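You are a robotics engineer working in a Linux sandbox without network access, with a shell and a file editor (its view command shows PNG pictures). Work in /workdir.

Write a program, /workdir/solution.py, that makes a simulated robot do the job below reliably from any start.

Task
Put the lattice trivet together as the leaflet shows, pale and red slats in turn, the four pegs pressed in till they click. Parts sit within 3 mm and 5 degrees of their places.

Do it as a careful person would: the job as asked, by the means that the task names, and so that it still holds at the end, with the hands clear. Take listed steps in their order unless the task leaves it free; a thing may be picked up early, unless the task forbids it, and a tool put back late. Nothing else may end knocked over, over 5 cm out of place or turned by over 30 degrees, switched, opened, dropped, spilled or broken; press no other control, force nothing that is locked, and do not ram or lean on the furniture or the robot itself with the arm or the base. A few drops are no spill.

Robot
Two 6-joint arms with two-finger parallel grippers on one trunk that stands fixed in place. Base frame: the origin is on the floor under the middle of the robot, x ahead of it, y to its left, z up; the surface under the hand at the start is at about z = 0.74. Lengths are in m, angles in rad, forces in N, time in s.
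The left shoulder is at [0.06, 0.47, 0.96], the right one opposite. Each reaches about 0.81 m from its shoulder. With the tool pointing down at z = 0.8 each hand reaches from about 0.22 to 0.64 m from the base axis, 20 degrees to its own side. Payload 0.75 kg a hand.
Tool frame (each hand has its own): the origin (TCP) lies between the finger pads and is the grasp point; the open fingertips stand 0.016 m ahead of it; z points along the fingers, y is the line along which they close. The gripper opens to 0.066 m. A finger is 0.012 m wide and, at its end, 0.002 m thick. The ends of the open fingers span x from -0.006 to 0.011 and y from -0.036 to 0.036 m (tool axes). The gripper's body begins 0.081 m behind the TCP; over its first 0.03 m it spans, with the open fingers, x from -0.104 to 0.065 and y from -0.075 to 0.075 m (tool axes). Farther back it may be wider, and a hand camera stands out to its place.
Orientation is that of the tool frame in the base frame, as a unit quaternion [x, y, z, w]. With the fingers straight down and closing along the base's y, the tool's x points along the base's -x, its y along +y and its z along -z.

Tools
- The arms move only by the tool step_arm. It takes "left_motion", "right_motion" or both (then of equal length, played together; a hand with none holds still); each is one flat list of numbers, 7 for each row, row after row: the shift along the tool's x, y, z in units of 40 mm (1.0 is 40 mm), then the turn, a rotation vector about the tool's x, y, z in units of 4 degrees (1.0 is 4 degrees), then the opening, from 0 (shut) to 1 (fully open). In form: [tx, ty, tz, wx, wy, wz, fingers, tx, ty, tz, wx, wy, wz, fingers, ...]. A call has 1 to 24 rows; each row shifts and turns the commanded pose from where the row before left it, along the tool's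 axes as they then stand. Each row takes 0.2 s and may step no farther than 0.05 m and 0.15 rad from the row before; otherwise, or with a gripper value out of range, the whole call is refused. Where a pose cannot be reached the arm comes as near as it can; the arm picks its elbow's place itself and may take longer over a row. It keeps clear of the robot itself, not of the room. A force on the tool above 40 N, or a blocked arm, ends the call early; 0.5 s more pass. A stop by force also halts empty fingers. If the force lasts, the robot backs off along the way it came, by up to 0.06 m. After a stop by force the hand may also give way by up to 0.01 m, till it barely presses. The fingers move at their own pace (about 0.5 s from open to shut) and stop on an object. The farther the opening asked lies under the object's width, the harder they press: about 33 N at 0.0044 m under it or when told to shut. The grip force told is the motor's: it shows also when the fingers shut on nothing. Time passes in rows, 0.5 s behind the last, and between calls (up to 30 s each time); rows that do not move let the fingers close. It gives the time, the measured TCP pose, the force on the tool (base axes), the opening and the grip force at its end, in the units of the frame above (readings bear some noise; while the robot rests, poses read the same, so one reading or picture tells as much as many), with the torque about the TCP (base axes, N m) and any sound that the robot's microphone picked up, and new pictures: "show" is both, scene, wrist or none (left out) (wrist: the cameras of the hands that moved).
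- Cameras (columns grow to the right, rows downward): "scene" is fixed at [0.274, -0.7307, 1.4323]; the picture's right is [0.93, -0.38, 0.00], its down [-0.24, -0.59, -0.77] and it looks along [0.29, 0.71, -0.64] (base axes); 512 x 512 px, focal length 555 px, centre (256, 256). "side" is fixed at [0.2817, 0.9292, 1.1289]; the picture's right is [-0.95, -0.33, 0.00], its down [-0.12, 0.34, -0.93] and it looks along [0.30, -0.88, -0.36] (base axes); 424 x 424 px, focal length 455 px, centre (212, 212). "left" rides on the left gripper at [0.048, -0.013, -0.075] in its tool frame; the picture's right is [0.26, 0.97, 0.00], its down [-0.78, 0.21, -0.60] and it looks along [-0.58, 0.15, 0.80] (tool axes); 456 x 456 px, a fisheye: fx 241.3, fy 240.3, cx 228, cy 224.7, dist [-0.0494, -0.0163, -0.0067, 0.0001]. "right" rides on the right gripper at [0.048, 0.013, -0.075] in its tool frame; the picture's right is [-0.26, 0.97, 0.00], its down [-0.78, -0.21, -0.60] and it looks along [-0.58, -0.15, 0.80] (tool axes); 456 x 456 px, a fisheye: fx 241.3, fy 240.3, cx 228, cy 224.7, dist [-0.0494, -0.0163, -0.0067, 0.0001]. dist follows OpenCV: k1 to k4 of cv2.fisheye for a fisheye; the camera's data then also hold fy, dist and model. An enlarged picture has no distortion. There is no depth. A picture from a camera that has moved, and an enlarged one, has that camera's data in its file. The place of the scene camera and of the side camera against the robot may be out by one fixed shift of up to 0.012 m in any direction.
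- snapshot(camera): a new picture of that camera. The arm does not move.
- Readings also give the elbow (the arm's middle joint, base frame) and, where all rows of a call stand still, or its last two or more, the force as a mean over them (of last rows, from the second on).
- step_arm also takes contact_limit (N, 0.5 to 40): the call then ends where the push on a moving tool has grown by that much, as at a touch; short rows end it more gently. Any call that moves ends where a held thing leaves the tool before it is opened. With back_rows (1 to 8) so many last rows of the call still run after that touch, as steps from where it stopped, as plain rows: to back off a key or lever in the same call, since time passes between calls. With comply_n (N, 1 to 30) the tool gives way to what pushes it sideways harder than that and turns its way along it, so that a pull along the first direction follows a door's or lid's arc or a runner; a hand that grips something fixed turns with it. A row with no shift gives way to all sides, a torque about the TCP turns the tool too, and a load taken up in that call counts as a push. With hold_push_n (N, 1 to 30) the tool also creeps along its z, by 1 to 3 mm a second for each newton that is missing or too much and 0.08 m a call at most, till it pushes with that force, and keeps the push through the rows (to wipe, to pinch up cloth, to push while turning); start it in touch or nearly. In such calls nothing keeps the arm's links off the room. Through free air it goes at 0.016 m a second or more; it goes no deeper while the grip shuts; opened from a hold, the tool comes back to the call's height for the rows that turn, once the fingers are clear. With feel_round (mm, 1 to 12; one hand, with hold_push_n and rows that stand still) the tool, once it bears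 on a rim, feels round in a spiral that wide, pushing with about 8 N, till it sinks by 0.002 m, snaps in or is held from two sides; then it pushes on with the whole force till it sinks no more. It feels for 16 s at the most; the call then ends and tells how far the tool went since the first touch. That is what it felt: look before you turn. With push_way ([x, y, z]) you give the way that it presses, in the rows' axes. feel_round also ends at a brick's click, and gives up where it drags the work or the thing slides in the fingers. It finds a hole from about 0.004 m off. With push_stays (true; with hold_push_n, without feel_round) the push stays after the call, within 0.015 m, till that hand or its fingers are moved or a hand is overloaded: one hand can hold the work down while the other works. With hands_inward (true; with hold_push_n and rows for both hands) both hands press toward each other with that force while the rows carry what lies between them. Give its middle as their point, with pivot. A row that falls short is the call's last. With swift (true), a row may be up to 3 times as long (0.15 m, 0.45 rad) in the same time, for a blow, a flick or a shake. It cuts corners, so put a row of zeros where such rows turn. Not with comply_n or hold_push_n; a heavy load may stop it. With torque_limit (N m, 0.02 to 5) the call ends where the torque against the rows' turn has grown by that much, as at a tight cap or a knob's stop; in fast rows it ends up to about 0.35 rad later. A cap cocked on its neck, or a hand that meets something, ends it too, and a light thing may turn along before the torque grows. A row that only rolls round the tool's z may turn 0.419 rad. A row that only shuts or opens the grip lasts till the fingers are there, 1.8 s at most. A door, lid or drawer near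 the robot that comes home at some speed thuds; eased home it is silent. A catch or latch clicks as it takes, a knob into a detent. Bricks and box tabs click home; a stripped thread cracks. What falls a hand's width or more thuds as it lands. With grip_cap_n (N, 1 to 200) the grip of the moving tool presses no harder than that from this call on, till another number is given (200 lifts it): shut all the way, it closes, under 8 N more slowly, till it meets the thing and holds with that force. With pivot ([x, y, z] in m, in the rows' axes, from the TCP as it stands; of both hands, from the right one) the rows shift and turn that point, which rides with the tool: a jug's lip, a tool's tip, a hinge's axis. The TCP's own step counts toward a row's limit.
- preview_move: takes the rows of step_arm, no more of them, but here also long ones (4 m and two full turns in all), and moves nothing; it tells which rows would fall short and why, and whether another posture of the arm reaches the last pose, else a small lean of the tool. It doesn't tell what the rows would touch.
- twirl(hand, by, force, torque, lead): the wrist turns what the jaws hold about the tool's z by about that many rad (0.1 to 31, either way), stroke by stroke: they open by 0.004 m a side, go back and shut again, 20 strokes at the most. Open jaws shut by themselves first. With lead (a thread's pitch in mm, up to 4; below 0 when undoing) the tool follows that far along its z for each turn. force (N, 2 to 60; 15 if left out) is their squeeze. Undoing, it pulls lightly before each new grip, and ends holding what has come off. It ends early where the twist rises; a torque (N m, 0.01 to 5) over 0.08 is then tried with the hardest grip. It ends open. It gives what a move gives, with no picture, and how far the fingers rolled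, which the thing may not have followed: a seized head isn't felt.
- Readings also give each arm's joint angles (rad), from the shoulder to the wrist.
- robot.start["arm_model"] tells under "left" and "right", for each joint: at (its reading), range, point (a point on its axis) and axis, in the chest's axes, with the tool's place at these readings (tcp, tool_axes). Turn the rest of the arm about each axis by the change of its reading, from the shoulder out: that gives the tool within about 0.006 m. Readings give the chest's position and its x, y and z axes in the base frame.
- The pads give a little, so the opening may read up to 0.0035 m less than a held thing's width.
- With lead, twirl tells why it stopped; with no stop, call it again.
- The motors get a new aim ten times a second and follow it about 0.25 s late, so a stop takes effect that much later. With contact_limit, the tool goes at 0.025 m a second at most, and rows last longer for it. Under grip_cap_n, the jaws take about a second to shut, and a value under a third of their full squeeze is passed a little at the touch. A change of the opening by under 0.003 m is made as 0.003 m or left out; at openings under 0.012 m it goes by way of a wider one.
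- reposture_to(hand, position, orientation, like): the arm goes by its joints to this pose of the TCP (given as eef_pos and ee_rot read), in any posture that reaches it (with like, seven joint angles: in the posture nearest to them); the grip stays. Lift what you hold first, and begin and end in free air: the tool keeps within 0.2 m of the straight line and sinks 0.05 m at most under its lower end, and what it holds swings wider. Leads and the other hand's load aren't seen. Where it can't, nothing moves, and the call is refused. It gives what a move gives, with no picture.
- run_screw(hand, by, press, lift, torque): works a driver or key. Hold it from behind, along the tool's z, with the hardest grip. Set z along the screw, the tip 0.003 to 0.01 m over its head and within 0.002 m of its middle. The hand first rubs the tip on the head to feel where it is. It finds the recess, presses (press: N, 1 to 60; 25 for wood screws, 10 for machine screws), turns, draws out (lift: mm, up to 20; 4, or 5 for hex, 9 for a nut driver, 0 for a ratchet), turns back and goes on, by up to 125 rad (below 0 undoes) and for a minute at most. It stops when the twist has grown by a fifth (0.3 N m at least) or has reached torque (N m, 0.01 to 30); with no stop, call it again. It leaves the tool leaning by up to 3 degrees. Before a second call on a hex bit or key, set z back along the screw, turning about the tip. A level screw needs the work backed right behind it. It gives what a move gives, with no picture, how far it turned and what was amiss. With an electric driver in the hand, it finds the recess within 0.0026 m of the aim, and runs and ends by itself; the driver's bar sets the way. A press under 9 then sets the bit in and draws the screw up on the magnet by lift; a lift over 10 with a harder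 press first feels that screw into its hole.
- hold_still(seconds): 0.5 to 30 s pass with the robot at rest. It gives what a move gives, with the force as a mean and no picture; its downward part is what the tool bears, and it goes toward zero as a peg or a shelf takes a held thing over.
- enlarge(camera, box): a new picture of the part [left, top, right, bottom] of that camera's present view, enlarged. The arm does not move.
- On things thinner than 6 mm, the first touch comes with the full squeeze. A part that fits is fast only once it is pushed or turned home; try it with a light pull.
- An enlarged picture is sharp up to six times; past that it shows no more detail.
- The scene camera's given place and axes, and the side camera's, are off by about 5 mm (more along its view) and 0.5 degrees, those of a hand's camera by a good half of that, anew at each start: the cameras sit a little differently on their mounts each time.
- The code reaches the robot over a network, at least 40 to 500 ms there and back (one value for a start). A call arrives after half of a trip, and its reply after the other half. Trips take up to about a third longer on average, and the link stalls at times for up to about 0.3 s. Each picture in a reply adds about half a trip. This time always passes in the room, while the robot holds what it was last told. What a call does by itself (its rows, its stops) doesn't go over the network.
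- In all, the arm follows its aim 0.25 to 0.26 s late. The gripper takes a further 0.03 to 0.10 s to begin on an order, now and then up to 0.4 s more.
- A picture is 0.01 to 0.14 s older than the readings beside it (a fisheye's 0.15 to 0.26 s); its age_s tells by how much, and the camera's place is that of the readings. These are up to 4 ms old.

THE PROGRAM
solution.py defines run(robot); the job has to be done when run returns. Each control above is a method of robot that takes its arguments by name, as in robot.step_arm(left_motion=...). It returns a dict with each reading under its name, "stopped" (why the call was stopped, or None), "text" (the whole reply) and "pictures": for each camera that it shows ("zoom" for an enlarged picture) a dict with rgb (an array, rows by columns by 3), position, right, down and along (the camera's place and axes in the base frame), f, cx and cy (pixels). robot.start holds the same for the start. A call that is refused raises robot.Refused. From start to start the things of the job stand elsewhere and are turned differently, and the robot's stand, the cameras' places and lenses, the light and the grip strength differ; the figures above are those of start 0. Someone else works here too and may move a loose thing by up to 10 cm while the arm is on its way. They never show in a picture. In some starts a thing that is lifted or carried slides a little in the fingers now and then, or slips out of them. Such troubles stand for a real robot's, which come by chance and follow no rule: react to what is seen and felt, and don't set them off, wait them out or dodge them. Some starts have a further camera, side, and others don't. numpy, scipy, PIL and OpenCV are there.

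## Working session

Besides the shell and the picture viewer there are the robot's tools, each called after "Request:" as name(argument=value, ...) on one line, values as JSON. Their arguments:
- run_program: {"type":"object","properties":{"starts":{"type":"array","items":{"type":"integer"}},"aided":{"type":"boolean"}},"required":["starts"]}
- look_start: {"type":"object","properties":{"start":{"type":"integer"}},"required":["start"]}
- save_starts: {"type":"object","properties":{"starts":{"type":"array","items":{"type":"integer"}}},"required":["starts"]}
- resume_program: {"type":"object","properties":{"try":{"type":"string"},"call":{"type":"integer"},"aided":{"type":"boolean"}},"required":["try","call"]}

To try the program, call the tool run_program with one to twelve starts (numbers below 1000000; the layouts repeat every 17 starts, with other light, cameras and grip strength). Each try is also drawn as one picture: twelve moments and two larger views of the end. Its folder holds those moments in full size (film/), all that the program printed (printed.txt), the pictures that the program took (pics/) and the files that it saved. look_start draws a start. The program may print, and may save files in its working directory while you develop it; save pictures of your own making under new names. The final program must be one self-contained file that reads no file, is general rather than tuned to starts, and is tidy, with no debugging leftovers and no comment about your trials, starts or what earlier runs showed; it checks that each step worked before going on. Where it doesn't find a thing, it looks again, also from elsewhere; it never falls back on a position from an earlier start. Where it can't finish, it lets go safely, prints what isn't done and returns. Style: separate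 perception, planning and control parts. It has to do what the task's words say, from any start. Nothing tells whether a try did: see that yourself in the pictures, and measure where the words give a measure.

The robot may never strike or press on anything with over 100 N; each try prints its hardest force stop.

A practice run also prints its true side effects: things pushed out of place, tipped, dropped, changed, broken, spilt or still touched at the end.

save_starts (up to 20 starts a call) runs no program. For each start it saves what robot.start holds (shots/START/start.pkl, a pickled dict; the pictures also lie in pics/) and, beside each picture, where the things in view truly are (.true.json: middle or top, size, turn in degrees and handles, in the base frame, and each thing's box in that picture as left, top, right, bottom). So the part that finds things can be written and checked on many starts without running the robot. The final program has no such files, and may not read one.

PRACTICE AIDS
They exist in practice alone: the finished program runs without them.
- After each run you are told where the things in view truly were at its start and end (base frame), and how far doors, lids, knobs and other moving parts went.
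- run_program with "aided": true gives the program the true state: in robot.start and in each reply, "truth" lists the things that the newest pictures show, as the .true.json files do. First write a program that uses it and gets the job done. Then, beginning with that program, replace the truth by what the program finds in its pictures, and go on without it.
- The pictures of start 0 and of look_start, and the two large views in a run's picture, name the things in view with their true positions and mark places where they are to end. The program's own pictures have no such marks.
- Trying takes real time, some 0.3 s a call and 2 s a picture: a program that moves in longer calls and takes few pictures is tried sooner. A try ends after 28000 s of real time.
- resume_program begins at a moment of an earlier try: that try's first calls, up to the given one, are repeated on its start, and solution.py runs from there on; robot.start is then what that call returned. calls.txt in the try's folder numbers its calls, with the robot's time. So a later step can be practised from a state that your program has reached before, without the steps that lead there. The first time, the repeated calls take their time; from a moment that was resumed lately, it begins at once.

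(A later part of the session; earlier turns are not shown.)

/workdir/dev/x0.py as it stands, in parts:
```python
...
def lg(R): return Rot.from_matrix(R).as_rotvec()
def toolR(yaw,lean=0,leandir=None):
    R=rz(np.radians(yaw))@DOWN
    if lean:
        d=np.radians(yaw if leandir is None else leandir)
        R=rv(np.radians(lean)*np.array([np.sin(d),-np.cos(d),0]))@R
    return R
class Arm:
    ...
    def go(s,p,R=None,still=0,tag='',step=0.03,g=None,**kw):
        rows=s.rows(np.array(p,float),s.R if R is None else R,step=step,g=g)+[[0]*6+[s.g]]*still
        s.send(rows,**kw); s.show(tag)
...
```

Request:
run_program(starts=[0])

```text
start 0: the program ran to its end; ended at 74 s after 77 calls; force stops 0; side effects: none; picture: runs/003_start0/film.png
truly, at the start (base frame, m): trivet frame middle [0.514, 0.015, 0.752], turned -166.0 degrees; long dark runner middle [0.535, 0.201, 0.76], turned 0.0 degrees; long dark runner middle [0.523, 0.256, 0.76], turned 177.0 degrees; long dark runner middle [0.535, 0.289, 0.76], turned 0.0 degrees; pale slat middle [0.409, -0.301, 0.763], turned -88.0 degrees; red slat middle [0.547, -0.296, 0.763], turned -88.0 degrees; pale slat middle [0.727, -0.32, 0.746], turned -90.0 degrees; red slat middle [0.61, -0.308, 0.763], turned 91.0 degrees; pale slat middle [0.501, -0.298, 0.763], turned -88.0 degrees; end bar middle [0.55, 0.339, 0.756], turned -90.0 degrees; end bar middle [0.654, -0.292, 0.756], turned 2.0 degrees; brass peg middle [0.396, 0.437, 0.747], turned 60.0 degrees; brass peg middle [0.52, 0.395, 0.77], turned 90.0 degrees; brass peg middle [0.736, 0.424, 0.747], turned 30.0 degrees; brass peg middle [0.676, 0.434, 0.747], turned 0.0 degrees; runner board middle [0.55, 0.297, 0.759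], turned -90.0 degrees
truly, at the end (base frame, m): trivet frame middle [0.514, 0.015, 0.752], turned -166.0 degrees; long dark runner middle [0.535, 0.201, 0.76], turned 0.0 degrees; long dark runner middle [0.523, 0.256, 0.76], turned 177.0 degrees; long dark runner middle [0.535, 0.289, 0.76], turned 0.0 degrees; pale slat middle [0.409, -0.301, 0.763], turned -88.0 degrees; red slat middle [0.547, -0.296, 0.763], turned -88.0 degrees; pale slat middle [0.727, -0.32, 0.746], turned -90.0 degrees; red slat middle [0.61, -0.308, 0.763], turned 91.0 degrees; pale slat middle [0.501, -0.298, 0.763], turned -88.0 degrees; end bar middle [0.55, 0.339, 0.756], turned -90.0 degrees; end bar middle [0.654, -0.292, 0.756], turned 2.0 degrees; brass peg middle [0.396, 0.437, 0.747], turned 60.0 degrees; brass peg middle [0.52, 0.395, 0.77], turned 90.0 degrees; brass peg middle [0.736, 0.424, 0.747], turned 30.0 degrees; brass peg middle [0.676, 0.434, 0.747], turned 0.0 degrees; runner board middle [0.55, 0.297, 0.759], turned -90.0 degrees
[0.69 0.34 0.11] F [5.1, -6.4, 2.0] gap 0.0661  
ax2-1    t45.5 cmd [420.  50. 881.] err [ 0.4  1.3 -4.8] rot [0.92 0.34 0.11] F [4.6, -6.0, 0.9] gap 0.0661  
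ax2-1    t46.5 cmd [420.  50. 880.] err [ 0.6  1.  -4. ] rot [0.8  0.34 0.11] F [4.3, -4.9, 1.5] gap 0.0661  
yaw1     t47.4 cmd [420.  50. 880.] err [ 0.6  1.1 -4.1] rot [ 0.8   0.35 -0.19] F [3.9, -4.4, 0.7] gap 0.0661  
yaw1     t48.2 cmd [420.  50. 880.] err [ 0.5  0.8 -4.3] rot [ 0.69  0.35 -0.26] F [4.0, -4.6, 1.4] gap 0.0661  
yaw1     t49.1 cmd [420.  50. 880.] err [ 0.8  1.1 -4.3] rot [ 0.8   0.24 -0.1 ] F [-2.8, 2.2, -0.4] gap 0.0661  
yaw1     t50.0 cmd [420.  50. 880.] err [ 1.1  0.8 -4.2] rot [ 0.69  0.24 -0.17] F [4.1, -4.3, 1.2] gap 0.0661  
yaw1     t50.9 cmd [420.  50. 880.] err [ 1.   0.8 -4.3] rot [ 0.68  0.24 -0.35] F [1.1, -1.4, 0.4] gap 0.0661  
yaw1     t51.9 cmd [420.  50. 880.] err [ 1.4  1.2 -4.3] rot [ 0.8   0.13 -0.31] F [-1.9, 1.9, -0.6] gap 0.0661  
yaw-1    t52.8 cmd [420.  50. 880.] err [ 1.4  1.1 -4.3] rot [ 0.8   0.13 -0.01] F [4.4, -5.2, 1.9] gap 0.0661  
yaw-1    t53.7 cmd [420.  50. 880.] err [ 1.1  1.  -4.4] rot [0.8  0.12 0.06] F [3.0, -3.5, 0.4] gap 0.0661  
yaw-1    t54.6 cmd [420.  50. 880.] err [ 1.   1.  -4.5] rot [0.8  0.24 0.25] F [2.6, -3.0, 0.3] gap 0.0661  
yaw-1    t55.5 cmd [420.  50. 880.] err [ 0.8  0.9 -4.5] rot [0.69 0.23 0.09] F [2.9, -3.9, 1.8] gap 0.0661  
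yaw-1    t56.4 cmd [420.  50. 880.] err [ 1.   0.6 -4.6] rot [0.57 0.23 0.39] F [2.9, -3.6, 1.0] gap 0.0661  
yaw-1    t57.3 cmd [420.  50. 880.] err [ 1.2  1.  -4.6] rot [0.8  0.11 0.34] F [1.8, -1.9, -0.1] gap 0.0661  
real 39.462586879730225
view     t58.4 cmd [420.  50. 880.] err [ 1.   0.9 -4.7] rot [0.69 0.11 0.23] F [3.1, -3.8, 1.2] gap 0.0661  
view     t60.3 cmd [450.  50. 840.] err [ 3.4 -0.8  7.4] rot [-0.33 -0.44 -0.14] F [1.4, -1.3, 2.0] gap 0.0661  
view     t63.1 cmd [450.  50. 840.] err [ -2.2   2.  -19.5] rot [1.73 1.1  0.14] F [7.8, -9.6, -2.3] gap 0.0661  
view     t66.0 cmd [450.  50. 840.] err [ -2.4   3.7 -19.3] rot [1.63 1.16 0.11] F [6.3, -7.1, -2.2] gap 0.0661  
view     t70.6 cmd [400.  20. 800.] err [3.2 1.7 2.6] rot [ 0.17 -0.44  0.14] F [-5.1, 6.7, 1.6] gap 0.0661  
view     t72.8 cmd [500.  20. 800.] err [ -4.2   4.8 -24.9] rot [1.69 1.62 0.23] F [6.7, -8.7, -3.6] gap 0.0661  
real 56.22774863243103
left hand would fall short: row 1 (row 1: joint 2 at its end (1 is at the shoulder); short by 0.086 m and 0.0 rad; no clear posture reaches the last pose from here)
```

```bash
cd /workdir; d=$(ls -d runs/* | tail -1); echo $d; cat $d/printed.txt; ls $d/pics | grep png
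```

```text
runs/003_start0
/workdir/runs/003_start0 True 2
park     t3.5 cmd [ 350. -450. 1000.] err [ 1.1  0.1 -5.3] rot [0.69 1.15 0.34] F [7.4, 0.5, 1.3] gap 0.0661  
clock: 3.5
left_eef_pos: [0.4166, 0.2888, 0.9779]
left_ee_rot: [0.001, 1.0, 0.004, -0.004]
left_wrist_force: [0.2, -0.6, -0.1]
left_torque: [-0.02, 0.0, -0.01]
left_finger_gap: 0.0661
left_gripper_force: 0.1
left_joint angles: [0.471, 0.171, 0.0, 1.628, -0.002, 1.353, 0.469]
left_elbow: [0.158, 0.42, 1.2459]
right_eef_pos: [0.3511, -0.4499, 0.9947]
right_ee_rot: [-0.003, 1.0, 0.006, -0.01]
right_wrist_force: [7.4, 0.5, 1.3]
right_torque: [-0.05, 0.12, 0.05]
right_finger_gap: 0.0661
right_gripper_force: 0.0
right_joint angles: [0.059, -0.182, 0.0, 1.993, 0.014, 1.351, 0.052]
right_elbow: [0.064, -0.4701, 1.266]
right joints allow a turn about the tool's z of: [2.967, -2.967]
chest position: [-0.0, -0.0, 0.9599]
chest axes: [[1.0, 0.0, 0.0], [0.0, 1.0, 0.0], [0.0, 0.0, 1.0]]
['stopped', 'text', 'clock', 'left_eef_pos', 'left_ee_rot', 'left_wrist_force', 'left_torque', 'left_finger_gap', 'left_gripper_force', 'left_joint angles', 'left_elbow', 'right_eef_pos', 'right_ee_rot', 'right_wrist_force', 'right_torque', 'right_finger_gap', 'right_gripper_force', 'right_joint angles', 'right_elbow', "right joints allow a turn about the tool's z of", 'chest position', 'chest axes', 'pictures']
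over     t6.0 cmd [420.  50. 880.] err [-1.4  4.4  3.3] rot [ 0.11 -0.23  0.11] F [-7.1, 9.1, -1.3] gap 0.0661  
still    t6.8 cmd [420.  50. 880.] err [-0.9  3.7  3.2] rot [ 0.11 -0.23  0.11] F [-6.4, 8.7, -1.1] gap 0.0661  
still    t8.5 cmd [420.  50. 880.] err [-0.7  3.4  3.2] rot [ 0.11 -0.23  0.11] F [-7.6, 8.4, 0.2] gap 0.0661  
ax01     t9.4 cmd [421.  50. 880.] err [-1.   2.5  3.2] rot [ 0.11 -0.23  0.11] F [-7.4, 9.5, 0.1] gap 0.0661  
ax01     t10.3 cmd [422.  50. 880.] err [-1.5  1.6  3.1] rot [ 0.11 -0.23  0.11] F [-8.6, 9.6, -0.9] gap 0.0661  
ax01     t11.2 cmd [423.  50. 880.] err [-0.8  1.2  3.1] rot [ 0.11 -0.23  0.23] F [-7.7, 9.1, -1.2] gap 0.0661  
ax01     t12.1 cmd [424.  50. 880.] err [-0.7  0.7  2.8] rot [ 0.11 -0.23  0.34] F [-8.5, 8.9, -1.1] gap 0.0661  
ax01     t13.0 cmd [425.  50. 880.] err [-0.6  0.2  2.4] rot [ 0.11 -0.23  0.34] F [-7.9, 9.7, -1.2] gap 0.0661  
ax01     t13.9 cmd [426.  50. 880.] err [-1.1 -0.8  2.4] rot [ 0.11 -0.23  0.34] F [-8.4, 9.9, -0.7] gap 0.0661  
ax01     t14.8 cmd [427.  50. 880.] err [-1.1 -0.7  2.6] rot [ 0.11 -0.23  0.34] F [-9.4, 8.6, -1.0] gap 0.0661  
ax0-1    t15.7 cmd [426.  50. 880.] err [ 0.  -0.7  2.6] rot [ 0.11 -0.23  0.34] F [-0.9, 0.2, 1.1] gap 0.0661  
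ax0-1    t16.6 cmd [425.  50. 880.] err [ 1.  -0.7  2.4] rot [ 0.11 -0.23  0.34] F [1.8, -1.4, 0.6] gap 0.0661  
ax0-1    t17.5 cmd [424.  50. 880.] err [ 0.8  0.3 -0.1] rot [0.34 0.11 0.23] F [2.9, -3.7, 1.3] gap 0.0661  
ax0-1    t18.5 cmd [423.  50. 880.] err [ 1.6  0.5 -0.5] rot [0.46 0.11 0.23] F [3.0, -4.6, 1.0] gap 0.0661  
ax0-1    t19.4 cmd [422.  50. 880.] err [ 1.8  0.2 -1.3] rot [0.46 0.11 0.23] F [3.9, -4.0, 1.4] gap 0.0661  
ax0-1    t20.3 cmd [421.  50. 880.] err [ 1.7  1.3 -4.4] rot [0.8  0.34 0.23] F [5.2, -4.6, 0.9] gap 0.0661  
ax0-1    t21.2 cmd [420.  50. 880.] err [ 0.8  1.8 -7.9] rot [1.03 0.46 0.23] F [6.0, -6.5, 1.2] gap 0.0661  
ax11     t22.1 cmd [420.  51. 880.] err [ -0.5   1.9 -10.2] rot [1.26 0.69 0.11] F [6.9, -8.5, 1.1] gap 0.0661  
ax11     t22.9 cmd [420.  52. 880.] err [ -0.6   1.  -10.3] rot [1.15 0.8  0.23] F [6.6, -7.6, 0.3] gap 0.0661  
ax11     t23.8 cmd [420.  53. 880.] err [ -1.6   1.3 -13.5] rot [1.49 1.03 0.23] F [8.1, -9.3, 0.4] gap 0.0661  
ax11     t24.7 cmd [420.  54. 880.] err [ -1.6   0.4 -13.4] rot [1.49 1.03 0.23] F [7.1, -8.6, 0.0] gap 0.0661  
ax11     t25.6 cmd [420.  55. 880.] err [ -2.2   0.8 -16.5] rot [1.72 1.15 0.23] F [7.4, -10.4, 0.5] gap 0.0661  
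ax11     t26.6 cmd [420.  56. 880.] err [ -2.4   1.9 -19.7] rot [1.95 1.26 0.23] F [7.8, -9.4, -0.7] gap 0.0661  
ax11     t27.4 cmd [420.  57. 880.] err [ -2.    1.4 -19.2] rot [1.95 1.26 0.23] F [8.9, -10.8, -1.4] gap 0.0661  
ax1-1    t28.4 cmd [420.  56. 880.] err [ -2.    2.7 -18.9] rot [1.95 1.26 0.23] F [6.6, -7.9, -1.3] gap 0.0661  
ax1-1    t29.2 cmd [420.  55. 880.] err [ -2.    3.3 -18.4] rot [1.83 1.15 0.23] F [-0.9, 1.5, -3.7] gap 0.0661  
ax1-1    t30.1 cmd [420.  54. 880.] err [ -0.7   3.  -15.7] rot [1.49 1.03 0.23] F [-2.4, 3.2, -2.5] gap 0.0661  
ax1-1    t31.0 cmd [420.  53. 880.] err [  0.1   3.  -13.2] rot [1.26 0.8  0.23] F [-3.0, 3.8, -2.2] gap 0.0661  
ax1-1    t31.9 cmd [420.  52. 880.] err [  0.6   3.4 -11.4] rot [1.15 0.69 0.23] F [-4.0, 4.2, -2.0] gap 0.0661  
ax1-1    t32.8 cmd [420.  51. 880.] err [ 1.2  3.8 -9.4] rot [1.03 0.57 0.23] F [-4.3, 5.4, -2.9] gap 0.0661  
ax1-1    t33.7 cmd [420.  50. 880.] err [ 0.9  3.  -7.5] rot [0.92 0.46 0.23] F [-4.5, 4.3, -2.2] gap 0.0661  
ax21     t34.6 cmd [420.  50. 881.] err [ 0.8  2.  -6.3] rot [0.8  0.34 0.23] F [-4.9, 6.6, -1.7] gap 0.0661  
ax21     t35.5 cmd [420.  50. 882.] err [ 0.8  2.  -7. ] rot [0.92 0.34 0.23] F [-2.5, 2.6, -1.7] gap 0.0661  
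ax21     t36.5 cmd [420.  50. 883.] err [ 0.4  2.3 -7.8] rot [1.03 0.46 0.23] F [-3.1, 4.4, -3.3] gap 0.0661  
ax21     t37.5 cmd [420.  50. 884.] err [ 0.6  2.  -7.2] rot [0.92 0.46 0.23] F [-5.0, 5.3, -2.8] gap 0.0661  
ax21     t38.3 cmd [420.  50. 885.] err [ 0.6  1.9 -8. ] rot [0.92 0.46 0.23] F [0.0, 1.8, -0.4] gap 0.0661  
ax21     t39.3 cmd [420.  50. 886.] err [ 0.7  1.7 -7.5] rot [0.92 0.46 0.23] F [-5.0, 6.1, -2.0] gap 0.0661  
ax21     t40.1 cmd [420.  50. 887.] err [ 0.8  1.4 -6.6] rot [0.92 0.34 0.23] F [-4.6, 5.9, -2.2] gap 0.0661  
ax2-1    t41.0 cmd [420.  50. 886.] err [ 0.9  1.3 -5.4] rot [0.92 0.34 0.23] F [0.2, 0.9, -1.0] gap 0.0661  
ax2-1    t42.0 cmd [420.  50. 885.] err [ 0.9  1.1 -4.1] rot [0.8  0.34 0.23] F [-5.5, 6.8, -2.0] gap 0.0661  
ax2-1    t42.9 cmd [420.  50. 884.] err [ 1.3  0.4 -3.2] rot [0.69 0.23 0.23] F [4.1, -5.3, 1.7] gap 0.0661  
ax2-1    t43.8 cmd [420.  50. 883.] err [ 1.   0.7 -3.6] rot [0.69 0.23 0.11] F [4.2, -5.3, 1.2] gap 0.0661  
ax2-1    t44.7 cmd [420.  50. 882.] err [ 1.1  1.  -3.6] rot [0.69 0.34 0.11] F [5.1, -6.4, 2.0] gap 0.0661  
ax2-1    t45.5 cmd [420.  50. 881.] err [ 0.4  1.3 -4.8] rot [0.92 0.34 0.11] F [4.6, -6.0, 0.9] gap 0.0661  
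ax2-1    t46.5 cmd [420.  50. 880.] err [ 0.6  1.  -4. ] rot [0.8  0.34 0.11] F [4.3, -4.9, 1.5] gap 0.0661  
yaw1     t47.4 cmd [420.  50. 880.] err [ 0.6  1.1 -4.1] rot [ 0.8   0.35 -0.19] F [3.9, -4.4, 0.7] gap 0.0661  
yaw1     t48.2 cmd [420.  50. 880.] err [ 0.5  0.8 -4.3] rot [ 0.69  0.35 -0.26] F [4.0, -4.6, 1.4] gap 0.0661  
yaw1     t49.1 cmd [420.  50. 880.] err [ 0.8  1.1 -4.3] rot [ 0.8   0.24 -0.1 ] F [-2.8, 2.2, -0.4] gap 0.0661  
yaw1     t50.0 cmd [420.  50. 880.] err [ 1.1  0.8 -4.2] rot [ 0.69  0.24 -0.17] F [4.1, -4.3, 1.2] gap 0.0661  
yaw1     t50.9 cmd [420.  50. 880.] err [ 1.   0.8 -4.3] rot [ 0.68  0.24 -0.35] F [1.1, -1.4, 0.4] gap 0.0661  
yaw1     t51.9 cmd [420.  50. 880.] err [ 1.4  1.2 -4.3] rot [ 0.8   0.13 -0.31] F [-1.9, 1.9, -0.6] gap 0.0661  
yaw-1    t52.8 cmd [420.  50. 880.] err [ 1.4  1.1 -4.3] rot [ 0.8   0.13 -0.01] F [4.4, -5.2, 1.9] gap 0.0661  
yaw-1    t53.7 cmd [420.  50. 880.] err [ 1.1  1.  -4.4] rot [0.8  0.12 0.06] F [3.0, -3.5, 0.4] gap 0.0661  
yaw-1    t54.6 cmd [420.  50. 880.] err [ 1.   1.  -4.5] rot [0.8  0.24 0.25] F [2.6, -3.0, 0.3] gap 0.0661  
yaw-1    t55.5 cmd [420.  50. 880.] err [ 0.8  0.9 -4.5] rot [0.69 0.23 0.09] F [2.9, -3.9, 1.8] gap 0.0661  
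yaw-1    t56.4 cmd [420.  50. 880.] err [ 1.   0.6 -4.6] rot [0.57 0.23 0.39] F [2.9, -3.6, 1.0] gap 0.0661  
yaw-1    t57.3 cmd [420.  50. 880.] err [ 1.2  1.  -4.6] rot [0.8  0.11 0.34] F [1.8, -1.9, -0.1] gap 0.0661  
real 39.462586879730225
view     t58.4 cmd [420.  50. 880.] err [ 1.   0.9 -4.7] rot [0.69 0.11 0.23] F [3.1, -3.8, 1.2] gap 0.0661  
view     t60.3 cmd [450.  50. 840.] err [ 3.4 -0.8  7.4] rot [-0.33 -0.44 -0.14] F [1.4, -1.3, 2.0] gap 0.0661  
view     t63.1 cmd [450.  50. 840.] err [ -2.2   2.  -19.5] rot [1.73 1.1  0.14] F [7.8, -9.6, -2.3] gap 0.0661  
view     t66.0 cmd [450.  50. 840.] err [ -2.4   3.7 -19.3] rot [1.63 1.16 0.11] F [6.3, -7.1, -2.2] gap 0.0661  
view     t70.6 cmd [400.  20. 800.] err [3.2 1.7 2.6] rot [ 0.17 -0.44  0.14] F [-5.1, 6.7, 1.6] gap 0.0661  
view     t72.8 cmd [500.  20. 800.] err [ -4.2   4.8 -24.9] rot [1.69 1.62 0.23] F [6.7, -8.7, -3.6] gap 0.0661  
real 56.22774863243103
left hand would fall short: row 1 (row 1: joint 2 at its end (1 is at the shoulder); short by 0.086 m and 0.0 rad; no clear posture reaches the last pose from here)
000_left.png
000_right.png
000_scene.png
000_side.png
070_left.png
071_zoom.png
074_left.png
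075_zoom.png
077_left.png
078_zoom.png
081_left.png
082_zoom.png
084_left.png
085_zoom.png
088_left.png
089_zoom.png
```

```bash
cd /workdir; cat > dev/mont.py <<'EOF'
import sys
from PIL import Image
out=sys.argv[1]; nc=int(sys.argv[2]); fs=sys.argv[3:]
ims=[Image.open(f).convert('RGB') for f in fs]
w=max(i.width for i in ims); h=max(i.height for i in ims)
W=Image.new('RGB',(w*nc,h*((len(ims)+nc-1)//nc)))
for i,im in enumerate(ims): W.paste(im,((i%nc)*w,(i//nc)*h))
W.save(out)
EOF
d=runs/003_start0/pics; python3 dev/mont.py pics/m.png 3 $d/070_left.png $d/081_left.png $d/084_left.png $d/071_zoom.png $d/082_zoom.png $d/085_zoom.png; cat $d/070_left.json $d/071_zoom.json; head -5 runs/003_start0/calls.txt
cat > dev/kin0.py <<'EOF'
import pickle,numpy as np
from scipy.spatial.transform import Rotation as Rot
np.set_printoptions(precision=4,suppress=True,linewidth=160)
st=pickle.load(open('shots/0/start.pkl','rb'))
def fk(m,q):
    R=np.eye(3);t=np.zeros(3)
    for i in range(7):
        a=np.array(m['axis'][i]); 
        if not a.any(): continue
        Ri=Rot.from_rotvec(a/np.linalg.norm(a)*(q[i]-m['at'][i])).as_matrix(); p=np.array(m['point'][i])
        t=t+R@(p-Ri@p); R=R@Ri
    return R@np.array(m['tcp'])+t, R@np.array(m['tool_axes']).T,R,t
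for s in (0,5,15):
  st=pickle.load(open(f'shots/{s}/start.pkl','rb'))
  for side in('left','right'):
    m=st['arm_model'][side]
    print(side)
    for i in range(7):
        q=np.array(m['at']); q[:i]=0
        _,_,R,t=fk(m,q)
        if s==0: print(i,R@np.array(m['point'][i])+t,R@np.array(m['axis'][i]))
    print(fk(m,np.zeros(7))[0],fk(m,np.zeros(7))[1].ravel())
EOF
python3 dev/kin0.py
```

```text
{"position": [0.3729, 0.0372, 0.9493], "right": [-0.2588, 0.9659, 0.0118], "down": [0.7768, 0.2008, 0.597], "along": [0.5742, 0.1636, -0.8021], "f": 241.3, "cx": 228.0, "cy": 224.7, "fy": 240.3, "dist": [-0.0494, -0.0163, -0.0067, 0.0001], "model": "fisheye", "age_s": 0.243}{"position": [0.3729, 0.0372, 0.9493], "right": [-0.2588, 0.9659, 0.0118], "down": [0.7768, 0.2007, 0.5969], "along": [0.5742, 0.1636, -0.8022], "f": 283.9, "cx": 227.8, "cy": 309.5, "age_s": 0.222}1 3.5 s step_arm
2 6.0 s step_arm
3 6.8 s step_arm
4 8.5 s step_arm
5 9.4 s step_arm
left
0 [ 0.06   0.47  -0.048] [ 0.  0. -1.]
1 [0.06 0.47 0.  ] [0. 1. 0.]
2 [0.06 0.47 0.  ] [0. 0. 0.]
3 [0.1195 0.47   0.3   ] [ 0.  1. -0.]
4 [0.1196 0.47   0.5001] [-0.0001 -0.     -1.    ]
5 [0.1196 0.47   0.6001] [0.0001 1.     0.    ]
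6 [0.1196 0.47   0.7048] [-0.0001  0.     -1.    ]
[0.1196 0.47   0.7998] [ 1.      0.0009 -0.0007 -0.0009  1.     -0.      0.0007  0.      1.    ]
right
0 [ 0.06  -0.47  -0.048] [0. 0. 1.]
1 [ 0.06 -0.47  0.  ] [0. 1. 0.]
2 [ 0.06 -0.47  0.  ] [0. 0. 0.]
3 [ 0.1195 -0.47    0.3   ] [ 0.  1. -0.]
4 [ 0.1195 -0.4701  0.5   ] [-0.0002 -0.      1.    ]
5 [ 0.1195 -0.47    0.6   ] [-0.0001  1.0001  0.    ]
6 [ 0.1195 -0.47    0.7047] [-0.0002 -0.      1.    ]
[ 0.1194 -0.47    0.7997] [ 1.     -0.0008 -0.001   0.0008  1.     -0.      0.001   0.      1.    ]
left
[0.1195 0.47   0.7996] [ 1.      0.0008 -0.0007 -0.0008  1.     -0.      0.0007  0.      1.    ]
right
[ 0.1195 -0.47    0.7997] [ 1.     -0.0007 -0.0007  0.0007  1.     -0.0001  0.0008 -0.      1.    ]
left
[0.1196 0.47   0.7997] [ 1.      0.0007 -0.0007 -0.0008  1.      0.0001  0.0008 -0.0001  1.    ]
right
[ 0.1194 -0.4699  0.7997] [ 1.     -0.0008 -0.0008  0.0008  1.      0.0001  0.0008 -0.      1.    ]
```

View /workdir/pics/m.png

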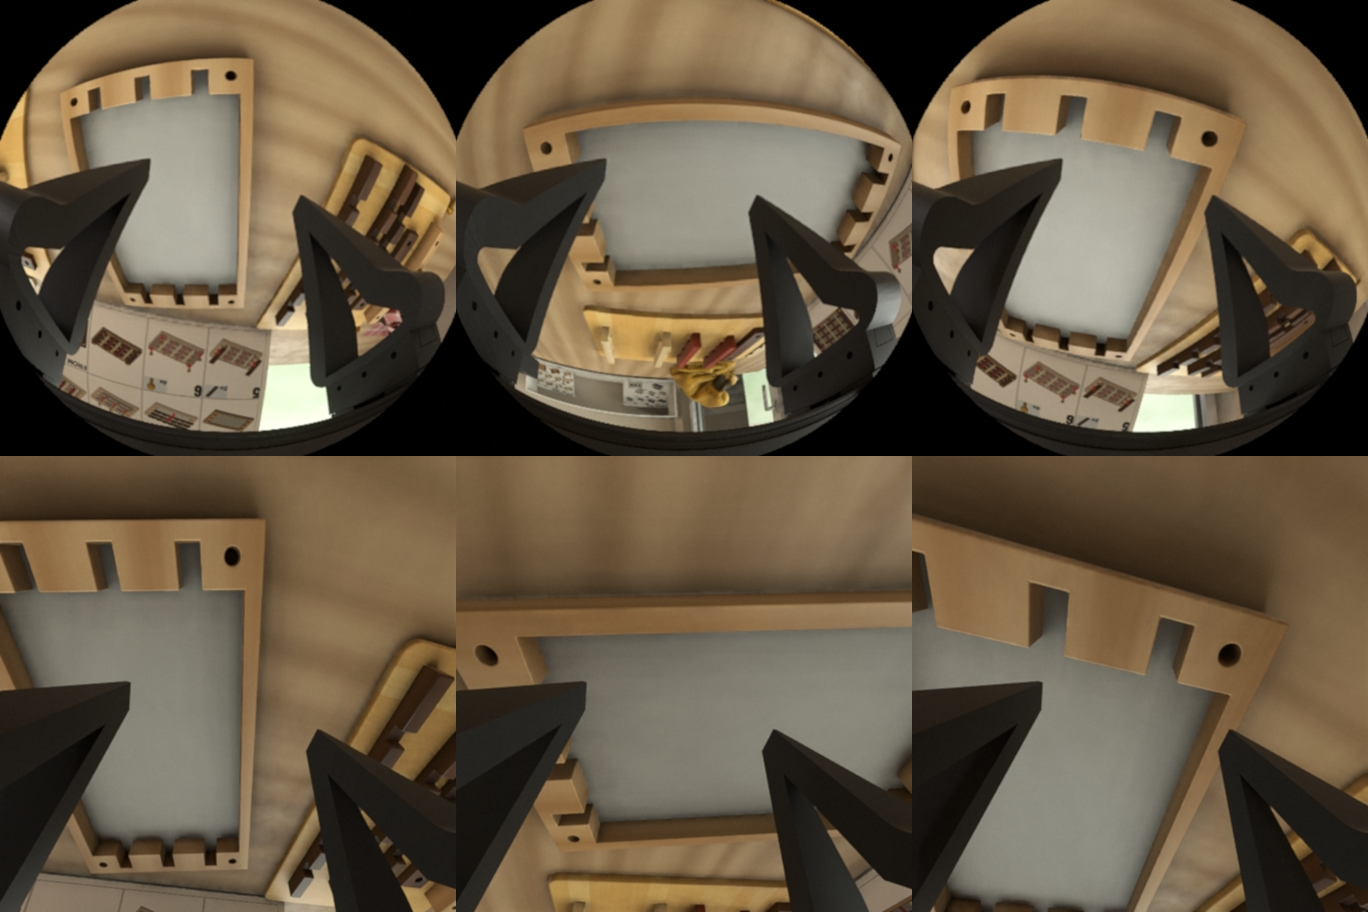

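```bash
cd /workdir; cat > dev/kin.py <<'EOF'
import numpy as np
from scipy.spatial.transform import Rotation as Rot
def ry(a): c,s=np.cos(a),np.sin(a); return np.array([[c,0,s],[0,1,0],[-s,0,c]])
def rz(a): c,s=np.cos(a),np.sin(a); return np.array([[c,-s,0],[s,c,0],[0,0,1]])
SG={'left':-1,'right':1}
def sh(side): return np.array([0.06,-0.47*SG[side],0.96])
U=np.array([0.05955,0,0.3]); F=0.3; H=0.1997
def fk(side,q):
    s=SG[side]
    R=rz(s*q[0])@ry(q[1]); p=sh(side)+R@U
    R=R@ry(q[2]); p=p+R[:,2]*F
    R=R@rz(s*q[3])@ry(q[4])@rz(s*q[5])
    return p+R[:,2]*H,R
def ik(side,p,R):
    s=SG[side]
    w=p-R[:,2]*H-sh(side)
    a=np.arctan2(w[1],w[0]); d=np.linalg.norm(w); u=np.linalg.norm(U); off=np.arctan2(U[0],U[2])
    c=(d*d-u*u-F*F)/(2*u*F)
    if abs(c)>1: return None
    e=np.arccos(c)
    q1=np.arctan2(np.hypot(w[0],w[1]),w[2])-np.arctan2(F*np.sin(e),u+F*np.cos(e))-off
    q2=e+off
    M=(rz(a)@ry(q1+q2)).T@R
    q4=np.arccos(np.clip(M[2,2],-1,1)); q3=np.arctan2(M[1,2],M[0,2]); q5=np.arctan2(M[2,1],-M[2,0])
    return np.array([s*a,q1,q2,s*q3,q4,s*q5])
EOF
cat > dev/a1.py <<'EOF'
import sys; sys.path.insert(0,'dev')
from kin import *
import pickle
np.set_printoptions(precision=1,suppress=True,linewidth=180)
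log=pickle.load(open('runs/003_start0/log.pkl','rb'))
prev=None
for l in log:
    q=np.array(l['left_joint angles'])[[0,1,3,4,5,6]]
    p=np.array(l['left_eef_pos']); R=Rot.from_quat(l['left_ee_rot']).as_matrix()
    qc=ik('left',l['cp'],l['cR'])
    pf,Rf=fk('left',q)
    print(np.round(qc*1000).astype(int),np.round((q-qc)*1000).astype(int),(pf-p)*1000)
EOF
python3 dev/a1.py
```

```text
[ 862  801  926    0 1415  862] [ -2 -23  30  -3  -8   0] [ 0.1 -0.2  0.2]
[ 862  801  926    0 1415  862] [ -2 -19  25  -3  -7   0] [ 0.1 -0.  -0.5]
[ 862  801  926    0 1415  862] [ -2 -19  22  -3  -5   0] [0.1 0.  0.4]
[ 861  804  920    0 1418  861] [ -1 -17  19  -3  -4   1] [0.1 0.1 0.3]
[ 859  807  914    0 1421  859] [  1 -15  15  -3  -2   3] [0.3 0.2 0.7]
[ 858  810  908    0 1424  858] [  1 -11   8  -3   2   4] [-0.2  0.1  0.6]
[ 857  813  902    0 1427  857] [ 0 -5  2 -3  4  5] [ 0.3  0.4 -0.5]
[ 855  817  896    0 1429  855] [ 2 -5 -1 -3  6  7] [-0.1  0.1  0.4]
[ 854  820  889    0 1432  854] [ 3 -3 -2 -3  6  8] [ 0.1  0.4 -0. ]
[ 853  823  883    0 1435  853] [ 4 -3 -3 -3  5  7] [-0.3 -0.5  0.2]
[ 854  820  889    0 1432  854] [ 3  0 -9 -3 10  6] [-0.6 -0.2  0.2]
[ 855  817  896    0 1429  855] [  2   3 -16  -3  13   5] [-0.6 -0.2  0.4]
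[ 857  813  902    0 1427  857] [  0   9 -15  -3  13   3] [-0.4 -0.1 -0.3]
[ 858  810  908    0 1424  858] [ -1  12 -20  -3  16   2] [-0.3 -0.2 -0.2]
[ 859  807  914    0 1421  859] [  0  15 -24  -3  17   1] [-0.4 -0.5 -0. ]
[ 861  804  920    0 1418  861] [ -2  18 -19  -3  17  -1] [-0.7 -0.1 -0.2]
[ 862  801  926    0 1415  862] [ -2  21 -13  -3  13   2] [-0.2  0.3 -0.2]
[ 861  797  933    0 1412  861] [ -1  25 -13  -3  12   3] [ 0.5 -0.1  0.1]
[ 860  793  939    0 1409  860] [  0  29 -17  -3  15   4] [ 0.2  0.2 -0.4]
[ 859  790  946    0 1406  859] [  1  32 -14  -3  13   5] [ 0.2  0.  -0.1]
[ 857  786  953    0 1403  857] [  3  34 -19  -3  16   7] [0.  0.2 0.3]
[ 856  783  959    0 1400  856] [  3  37 -15  -3  12   8] [0.3 0.  0.4]
[ 855  779  966    0 1397  855] [  2  41 -10  -3  10   7] [-0.1  0.2  0.2]
[ 854  776  972    0 1394  854] [  3  43 -14  -3  11   8] [-0.5 -0.3 -0.4]
[ 855  779  966    0 1397  855] [ 2 40 -8 -3  8  5] [-0.5 -0.6 -0.7]
[ 856  783  959    0 1400  856] [ 1 34 -1 -3  5  4] [-0.4 -0.3 -0.1]
[ 857  786  953    0 1403  857] [ 0 31 -5 -3  5  3] [-0.4 -0.5  0.1]
[ 859  790  946    0 1406  859] [-2 27 -5 -3  6  1] [-0.5 -0.3 -0.3]
[ 860  793  939    0 1409  860] [-3 22 -4 -3  6  0] [-0.3 -0.5  0.7]
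[ 861  797  933    0 1412  861] [-4 18 -4 -3  7 -1] [-0.4 -0.4  0.5]
[ 862  801  926    0 1415  862] [-3 14 -3 -3  7  0] [-0.3 -0.1  0.3]
[ 862  800  924    0 1418  862] [-2 15 -8 -3  8  0] [-0.  -0.1  0.2]
[ 862  799  922    0 1421  862] [-2 16 -7 -3  7  0] [-0.1 -0.   0.2]
[ 862  798  920    0 1424  862] [-2 17 -5 -3  7  0] [-0.1  0.1  0. ]
[ 862  798  918    0 1426  862] [-2 17 -9 -3  9  0] [ 0.1 -0.1  0.2]
[ 862  797  916    0 1429  862] [-2 18 -7 -3  7  0] [-0.   0.2 -0. ]
[ 862  796  914    0 1432  862] [ -2  19 -10  -3  10   2] [-0.1  0.4 -0. ]
[ 862  796  911    0 1435  862] [ -2  19 -14  -3  12   2] [0.3 0.1 0.1]
[ 862  796  914    0 1432  862] [ -2  19 -17  -3  15   2] [ 0.2  0.2 -0.1]
[ 862  797  916    0 1429  862] [ -2  18 -19  -3  18   2] [ 0.2  0.4 -0.4]
[ 862  798  918    0 1426  862] [ -2  17 -21  -3  17   2] [ 0.3  0.5 -0.3]
[ 862  798  920    0 1424  862] [ -2  17 -19  -3  14   2] [ 0.6  0.2 -0.1]
[ 862  799  922    0 1421  862] [ -2  16 -18  -3  15   2] [0.3 0.2 0. ]
[ 862  800  924    0 1418  862] [  0  15 -13  -3  13   2] [-0.3 -0.3  0.2]
[ 862  801  926    0 1415  862] [  0  14 -13  -3  14   2] [-0.6  0.  -0.2]
[ 862  801  926    0 1415  867] [  0  14 -13  -3  13  -3] [-0.5 -0.2 -0.1]
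[ 862  801  926    0 1415  873] [  0  14 -13  -3  13  -6] [-0.4  0.1  0.1]
[ 862  801  926    0 1415  878] [  0  14 -11  -5  11  -2] [-0.4  0.1 -0.5]
[ 862  801  926    0 1415  883] [  0  14 -11  -5  11  -3] [-0.7  0.4 -0.6]
[ 862  801  926    0 1415  888] [  0  14 -11  -3   9  -8] [-0.7 -0.1 -0.5]
[ 862  801  926    0 1415  894] [  0  14 -11  -7   9  -6] [-0.5 -0.  -0.5]
[ 862  801  926    0 1415  888] [  0  14 -11  -7   9   0] [-0.5  0.1 -0.5]
[ 862  801  926    0 1415  883] [  0  14 -11  -7   9   0] [-0.2  0.2 -0.4]
[ 862  801  926    0 1415  878] [  0  14 -11  -5   9   3] [-0.4 -0.1 -0.3]
[ 862  801  926    0 1415  873] [  0  14 -10  -5   9   1] [-0.3  0.2 -0.6]
[ 862  801  926    0 1415  867] [  0  14 -10  -3   7   7] [-0.6 -0.1 -0.5]
[ 862  801  926    0 1415  862] [  0  14 -10  -7   9   5] [-0.4  0.4 -0.5]
[ 862  801  926    0 1415  862] [  0  14 -10  -5   7   4] [-0.3 -0.1 -0.4]
[ 869  830 1018 -144 1184  915] [ -3  -4 -18  -1  12  -7] [-0.1 -0.2  0. ]
[ 825  782 1108   -8 1077   42] [  4  40 -12  -9   9  10] [-0.6 -0.1  0.2]
[ 825  782 1108   -8 1077 -743] [ 1 35 -3 -6  2  5] [ 0.  -0.5  0.3]
[ 924  941  931    0 1270 1168] [-4 -4 -2 -7  2  0] [-0.  -0.2  0.1]
[ 812  892 1094  -73  723 1100] [ 0 42 -7  0  5  3] [ 0.1 -0.4  0.7]
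```

```bash
cd /workdir; cat dev/x0.py dev/kin.py > solution.py; cat >> solution.py <<'EOF'
def run(robot):
    L=Arm(robot,'left'); R=Arm(robot,'right')
    rng=np.random.default_rng(1)
    out=[]
    R.go([0.35,-0.45,1.0],toolR(0),tag='park')
    def shot(A,tag,boxes=()):
        r=robot.snapshot(camera=A.side)
        d=dict(tag=tag,side=A.side,r={k:v for k,v in A.r.items() if k!='pictures'},cp=A.p.copy(),cR=A.R.copy(),pic=r['pictures'][A.side],z=[])
        for b in boxes: d['z'].append(robot.enlarge(camera=A.side,box=b)['pictures']['zoom'])
        out.append(d)
    def tour(A,sg,n):
        k=0
        while k<n:
            p=np.array([rng.uniform(0.36,0.56),sg*rng.uniform(-0.05,0.16),rng.uniform(0.83,0.95)])
            yaw=sg*rng.uniform(-120,50); lean=rng.uniform(0,35); ld=-sg*45+rng.uniform(-60,60)
            Rr=toolR(yaw,lean,ld)
            q=ik(A.side,p,Rr)
            if q is None or q[2]<0.7 or q[1]>1.1: continue
            if np.linalg.norm(lg(Rr@A.R.T))>2.0: continue
            A.go(p,Rr,still=1,tag='view'); shot(A,'frame'); k+=1
    tour(L,1,28)
    L.go([0.45,0.25,0.92],toolR(0),still=1)
    for p,Rr in [([0.53,0.2,0.83],toolR(0)),([0.53,0.19,0.82],toolR(-90)),([0.5,0.22,0.83],toolR(-45)),([0.55,0.36,0.83],toolR(-90)),([0.40,0.44,0.80],toolR(-30)),([0.40,0.44,0.80],toolR(60))]:
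        L.go(p,Rr,still=1); shot(L,'parts',[[100,20,356,276]])
    L.go([0.35,0.3,1.0],toolR(0),still=1)
    for g in (0.0,0.18,0.4,0.7,1.0):
        L.go(L.p,g=g,still=3); shot(L,'fingers',[[150,120,300,270]])
        out[-1]['z'].append(robot.enlarge(camera='scene',box=[40,60,200,220])['pictures']['zoom'])
    L.go([0.35,0.45,1.0],toolR(0),still=1)
    tour(R,-1,20)
    R.go([0.45,-0.25,0.92],toolR(0),still=1)
    for p,Rr in [([0.43,-0.3,0.83],toolR(0)),([0.69,-0.31,0.83],toolR(0,35)),([0.72,-0.31,0.80],toolR(0,40))]:
        R.go(p,Rr,still=1); shot(R,'parts',[[100,20,356,276]])
    pickle.dump(out,open('log.pkl','wb'))
EOF
```

```text
(no output)
```

Request:
run_program(starts=[0])

```text
start 0: the program ran to its end; ended at 190 s after 148 calls; force stops 0; side effects: none; picture: runs/004_start0/film.png
truly, at the start (base frame, m): trivet frame middle [0.514, 0.015, 0.752], turned -166.0 degrees; long dark runner middle [0.535, 0.201, 0.76], turned 0.0 degrees; long dark runner middle [0.523, 0.256, 0.76], turned 177.0 degrees; long dark runner middle [0.535, 0.289, 0.76], turned 0.0 degrees; pale slat middle [0.409, -0.301, 0.763], turned -88.0 degrees; red slat middle [0.547, -0.296, 0.763], turned -88.0 degrees; pale slat middle [0.727, -0.32, 0.746], turned -90.0 degrees; red slat middle [0.61, -0.308, 0.763], turned 91.0 degrees; pale slat middle [0.501, -0.298, 0.763], turned -88.0 degrees; end bar middle [0.55, 0.339, 0.756], turned -90.0 degrees; end bar middle [0.654, -0.292, 0.756], turned 2.0 degrees; brass peg middle [0.396, 0.437, 0.747], turned 60.0 degrees; brass peg middle [0.52, 0.395, 0.77], turned 90.0 degrees; brass peg middle [0.736, 0.424, 0.747], turned 30.0 degrees; brass peg middle [0.676, 0.434, 0.747], turned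 0.0 degrees; runner board middle [0.55, 0.297, 0.759], turned -90.0 degrees
truly, at the end (base frame, m): trivet frame middle [0.514, 0.015, 0.752], turned -166.0 degrees; long dark runner middle [0.535, 0.201, 0.76], turned 0.0 degrees; long dark runner middle [0.523, 0.256, 0.76], turned 177.0 degrees; long dark runner middle [0.535, 0.289, 0.76], turned 0.0 degrees; pale slat middle [0.409, -0.301, 0.763], turned -88.0 degrees; red slat middle [0.547, -0.296, 0.763], turned -88.0 degrees; pale slat middle [0.727, -0.32, 0.746], turned -90.0 degrees; red slat middle [0.61, -0.308, 0.763], turned 91.0 degrees; pale slat middle [0.501, -0.298, 0.763], turned -88.0 degrees; end bar middle [0.55, 0.339, 0.756], turned -90.0 degrees; end bar middle [0.654, -0.292, 0.756], turned 2.0 degrees; brass peg middle [0.396, 0.437, 0.747], turned 60.0 degrees; brass peg middle [0.519, 0.396, 0.77], turned 94.0 degrees; brass peg middle [0.736, 0.424, 0.747], turned 30.0 degrees; brass peg middle [0.676, 0.434, 0.747], turned 0.0 degrees; slat board middle [0.544, -0.296, 0.745], turned -88.0 degrees
t130.1 cmd [484.1  -2.5 877.9] err [-2.  -0.9  3.7] rot [0.13 0.04 0.56] F [-8.7, -8.1, -0.8] gap 0.0661  
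view     t133.5 cmd [399.3  -1.1 889.3] err [  1.1  -2.4 -16.8] rot [-1.08  1.   -0.56] F [4.6, 6.0, -2.3] gap 0.0661  
view     t136.7 cmd [ 402.6 -113.5  863.3] err [ -3.    1.5 -10. ] rot [-0.78  1.02  0.39] F [4.3, 6.5, -2.0] gap 0.0661  
view     t139.4 cmd [394.9 -51.9 875.2] err [-0.5 -1.   2.8] rot [ 0.27 -0.04 -0.31] F [-4.9, -8.1, -0.8] gap 0.0661  
view     t141.2 cmd [392.1 -42.8 882.7] err [ -2.2  -0.3 -14.9] rot [-1.44  1.05  0.  ] F [5.9, 9.4, -1.7] gap 0.0661  
view     t143.6 cmd [400.8 -24.2 895.2] err [ 0.9 -1.9  4.8] rot [ 0.44 -0.   -0.48] F [-7.7, -10.4, -1.4] gap 0.0661  
view     t147.6 cmd [ 498.3 -124.9  872.9] err [ -2.5  -0.5 -14.2] rot [-0.49  1.66  0.54] F [10.2, 6.2, -1.7] gap 0.0661  
view     t150.8 cmd [399.5 -50.2 876.3] err [ -0.4  -4.1 -15.1] rot [-1.37  1.09 -0.31] F [4.6, 7.4, -2.3] gap 0.0661  
view     t154.0 cmd [455.3 -84.3 876.1] err [ -4.5   0.3 -15.3] rot [-1.11  1.41  0.49] F [5.4, 6.9, -1.1] gap 0.0661  
view     t156.8 cmd [378.3   5.9 949. ] err [ 0.9 -3.3  5. ] rot [ 0.47 -0.17 -0.29] F [-5.1, -11.1, -2.1] gap 0.0661  
view     t158.9 cmd [496.3 -42.4 880. ] err [-2.4  2.2  4.3] rot [ 0.06 -0.41 -0.2 ] F [-11.8, -10.7, -1.5] gap 0.0661  
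view     t162.9 cmd [412.1 -32.2 894. ] err [ -0.2  -1.7 -16.1] rot [-1.18  1.03 -0.27] F [5.6, 6.5, -2.2] gap 0.0661  
view     t166.3 cmd [ 454.5 -118.   907.2] err [ -2.6   0.  -11.8] rot [-0.81  0.93  0.04] F [6.3, 8.2, -0.6] gap 0.0661  
view     t168.5 cmd [380.8 -32.7 846.5] err [ 2.2 -4.7  4. ] rot [ 0.41 -0.57 -0.17] F [-4.8, -8.6, -0.2] gap 0.0661  
view     t171.7 cmd [503.2 -66.9 880.8] err [-3.3 -1.3  5.1] rot [0.1  0.08 0.07] F [-6.0, -6.5, 0.5] gap 0.0661  
view     t173.9 cmd [ 393.3 -142.3  848.9] err [  0.2   1.6 -10.1] rot [-0.58  0.54 -0.17] F [6.0, 5.7, -1.9] gap 0.0661  
view     t178.1 cmd [ 470.7 -144.5  830.2] err [-1.7 -0.6  4.8] rot [0.36 0.19 0.  ] F [-5.2, -3.5, 1.8] gap 0.0661  
         t182.2 cmd [ 450. -250.  920.] err [ -4.7  -0.4 -14.7] rot [-0.23  1.6   0.34] F [-0.8, 0.2, -3.9] gap 0.0661  
         t183.9 cmd [ 430. -300.  830.] err [-3.8  2.1  1.1] rot [0.46 0.34 0.11] F [4.1, 2.1, 0.3] gap 0.0661  
         t187.2 cmd [ 690. -310.  830.] err [-2.7  3.9 -1.7] rot [0.87 0.45 0.28] F [-9.9, -2.1, 1.7] gap 0.0661  
         t189.0 cmd [ 720. -310.  800.] err [-3.6  4.5 -0.9] rot [ 0.76  0.59 -0.09] F [-10.1, -4.2, 3.1] gap 0.0661
```

```bash
cd /workdir; cat > dev/a2.py <<'EOF'
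import pickle,numpy as np
from PIL import Image
log=pickle.load(open('runs/004_start0/log.pkl','rb'))
ims=[z['rgb'] for d in log if d['tag']=='parts' for z in d['z']]
W=np.vstack([np.hstack(ims[i*3:i*3+3]) for i in range(3)])
Image.fromarray(W).save('pics/m.png')
f=[d for d in log if d['tag']=='fingers']
print([d['r']['left_finger_gap'] for d in f])
W=np.vstack([np.hstack([f[i]['pic']['rgb'] for i in (0,1,2)]),np.hstack([f[i]['z'][0]['rgb'] for i in (0,1,2)])])
Image.fromarray(W).save('pics/m2.png')
EOF
python3 dev/a2.py
```

```text
[0.0, 0.0119, 0.0261, 0.0461, 0.0661]
```

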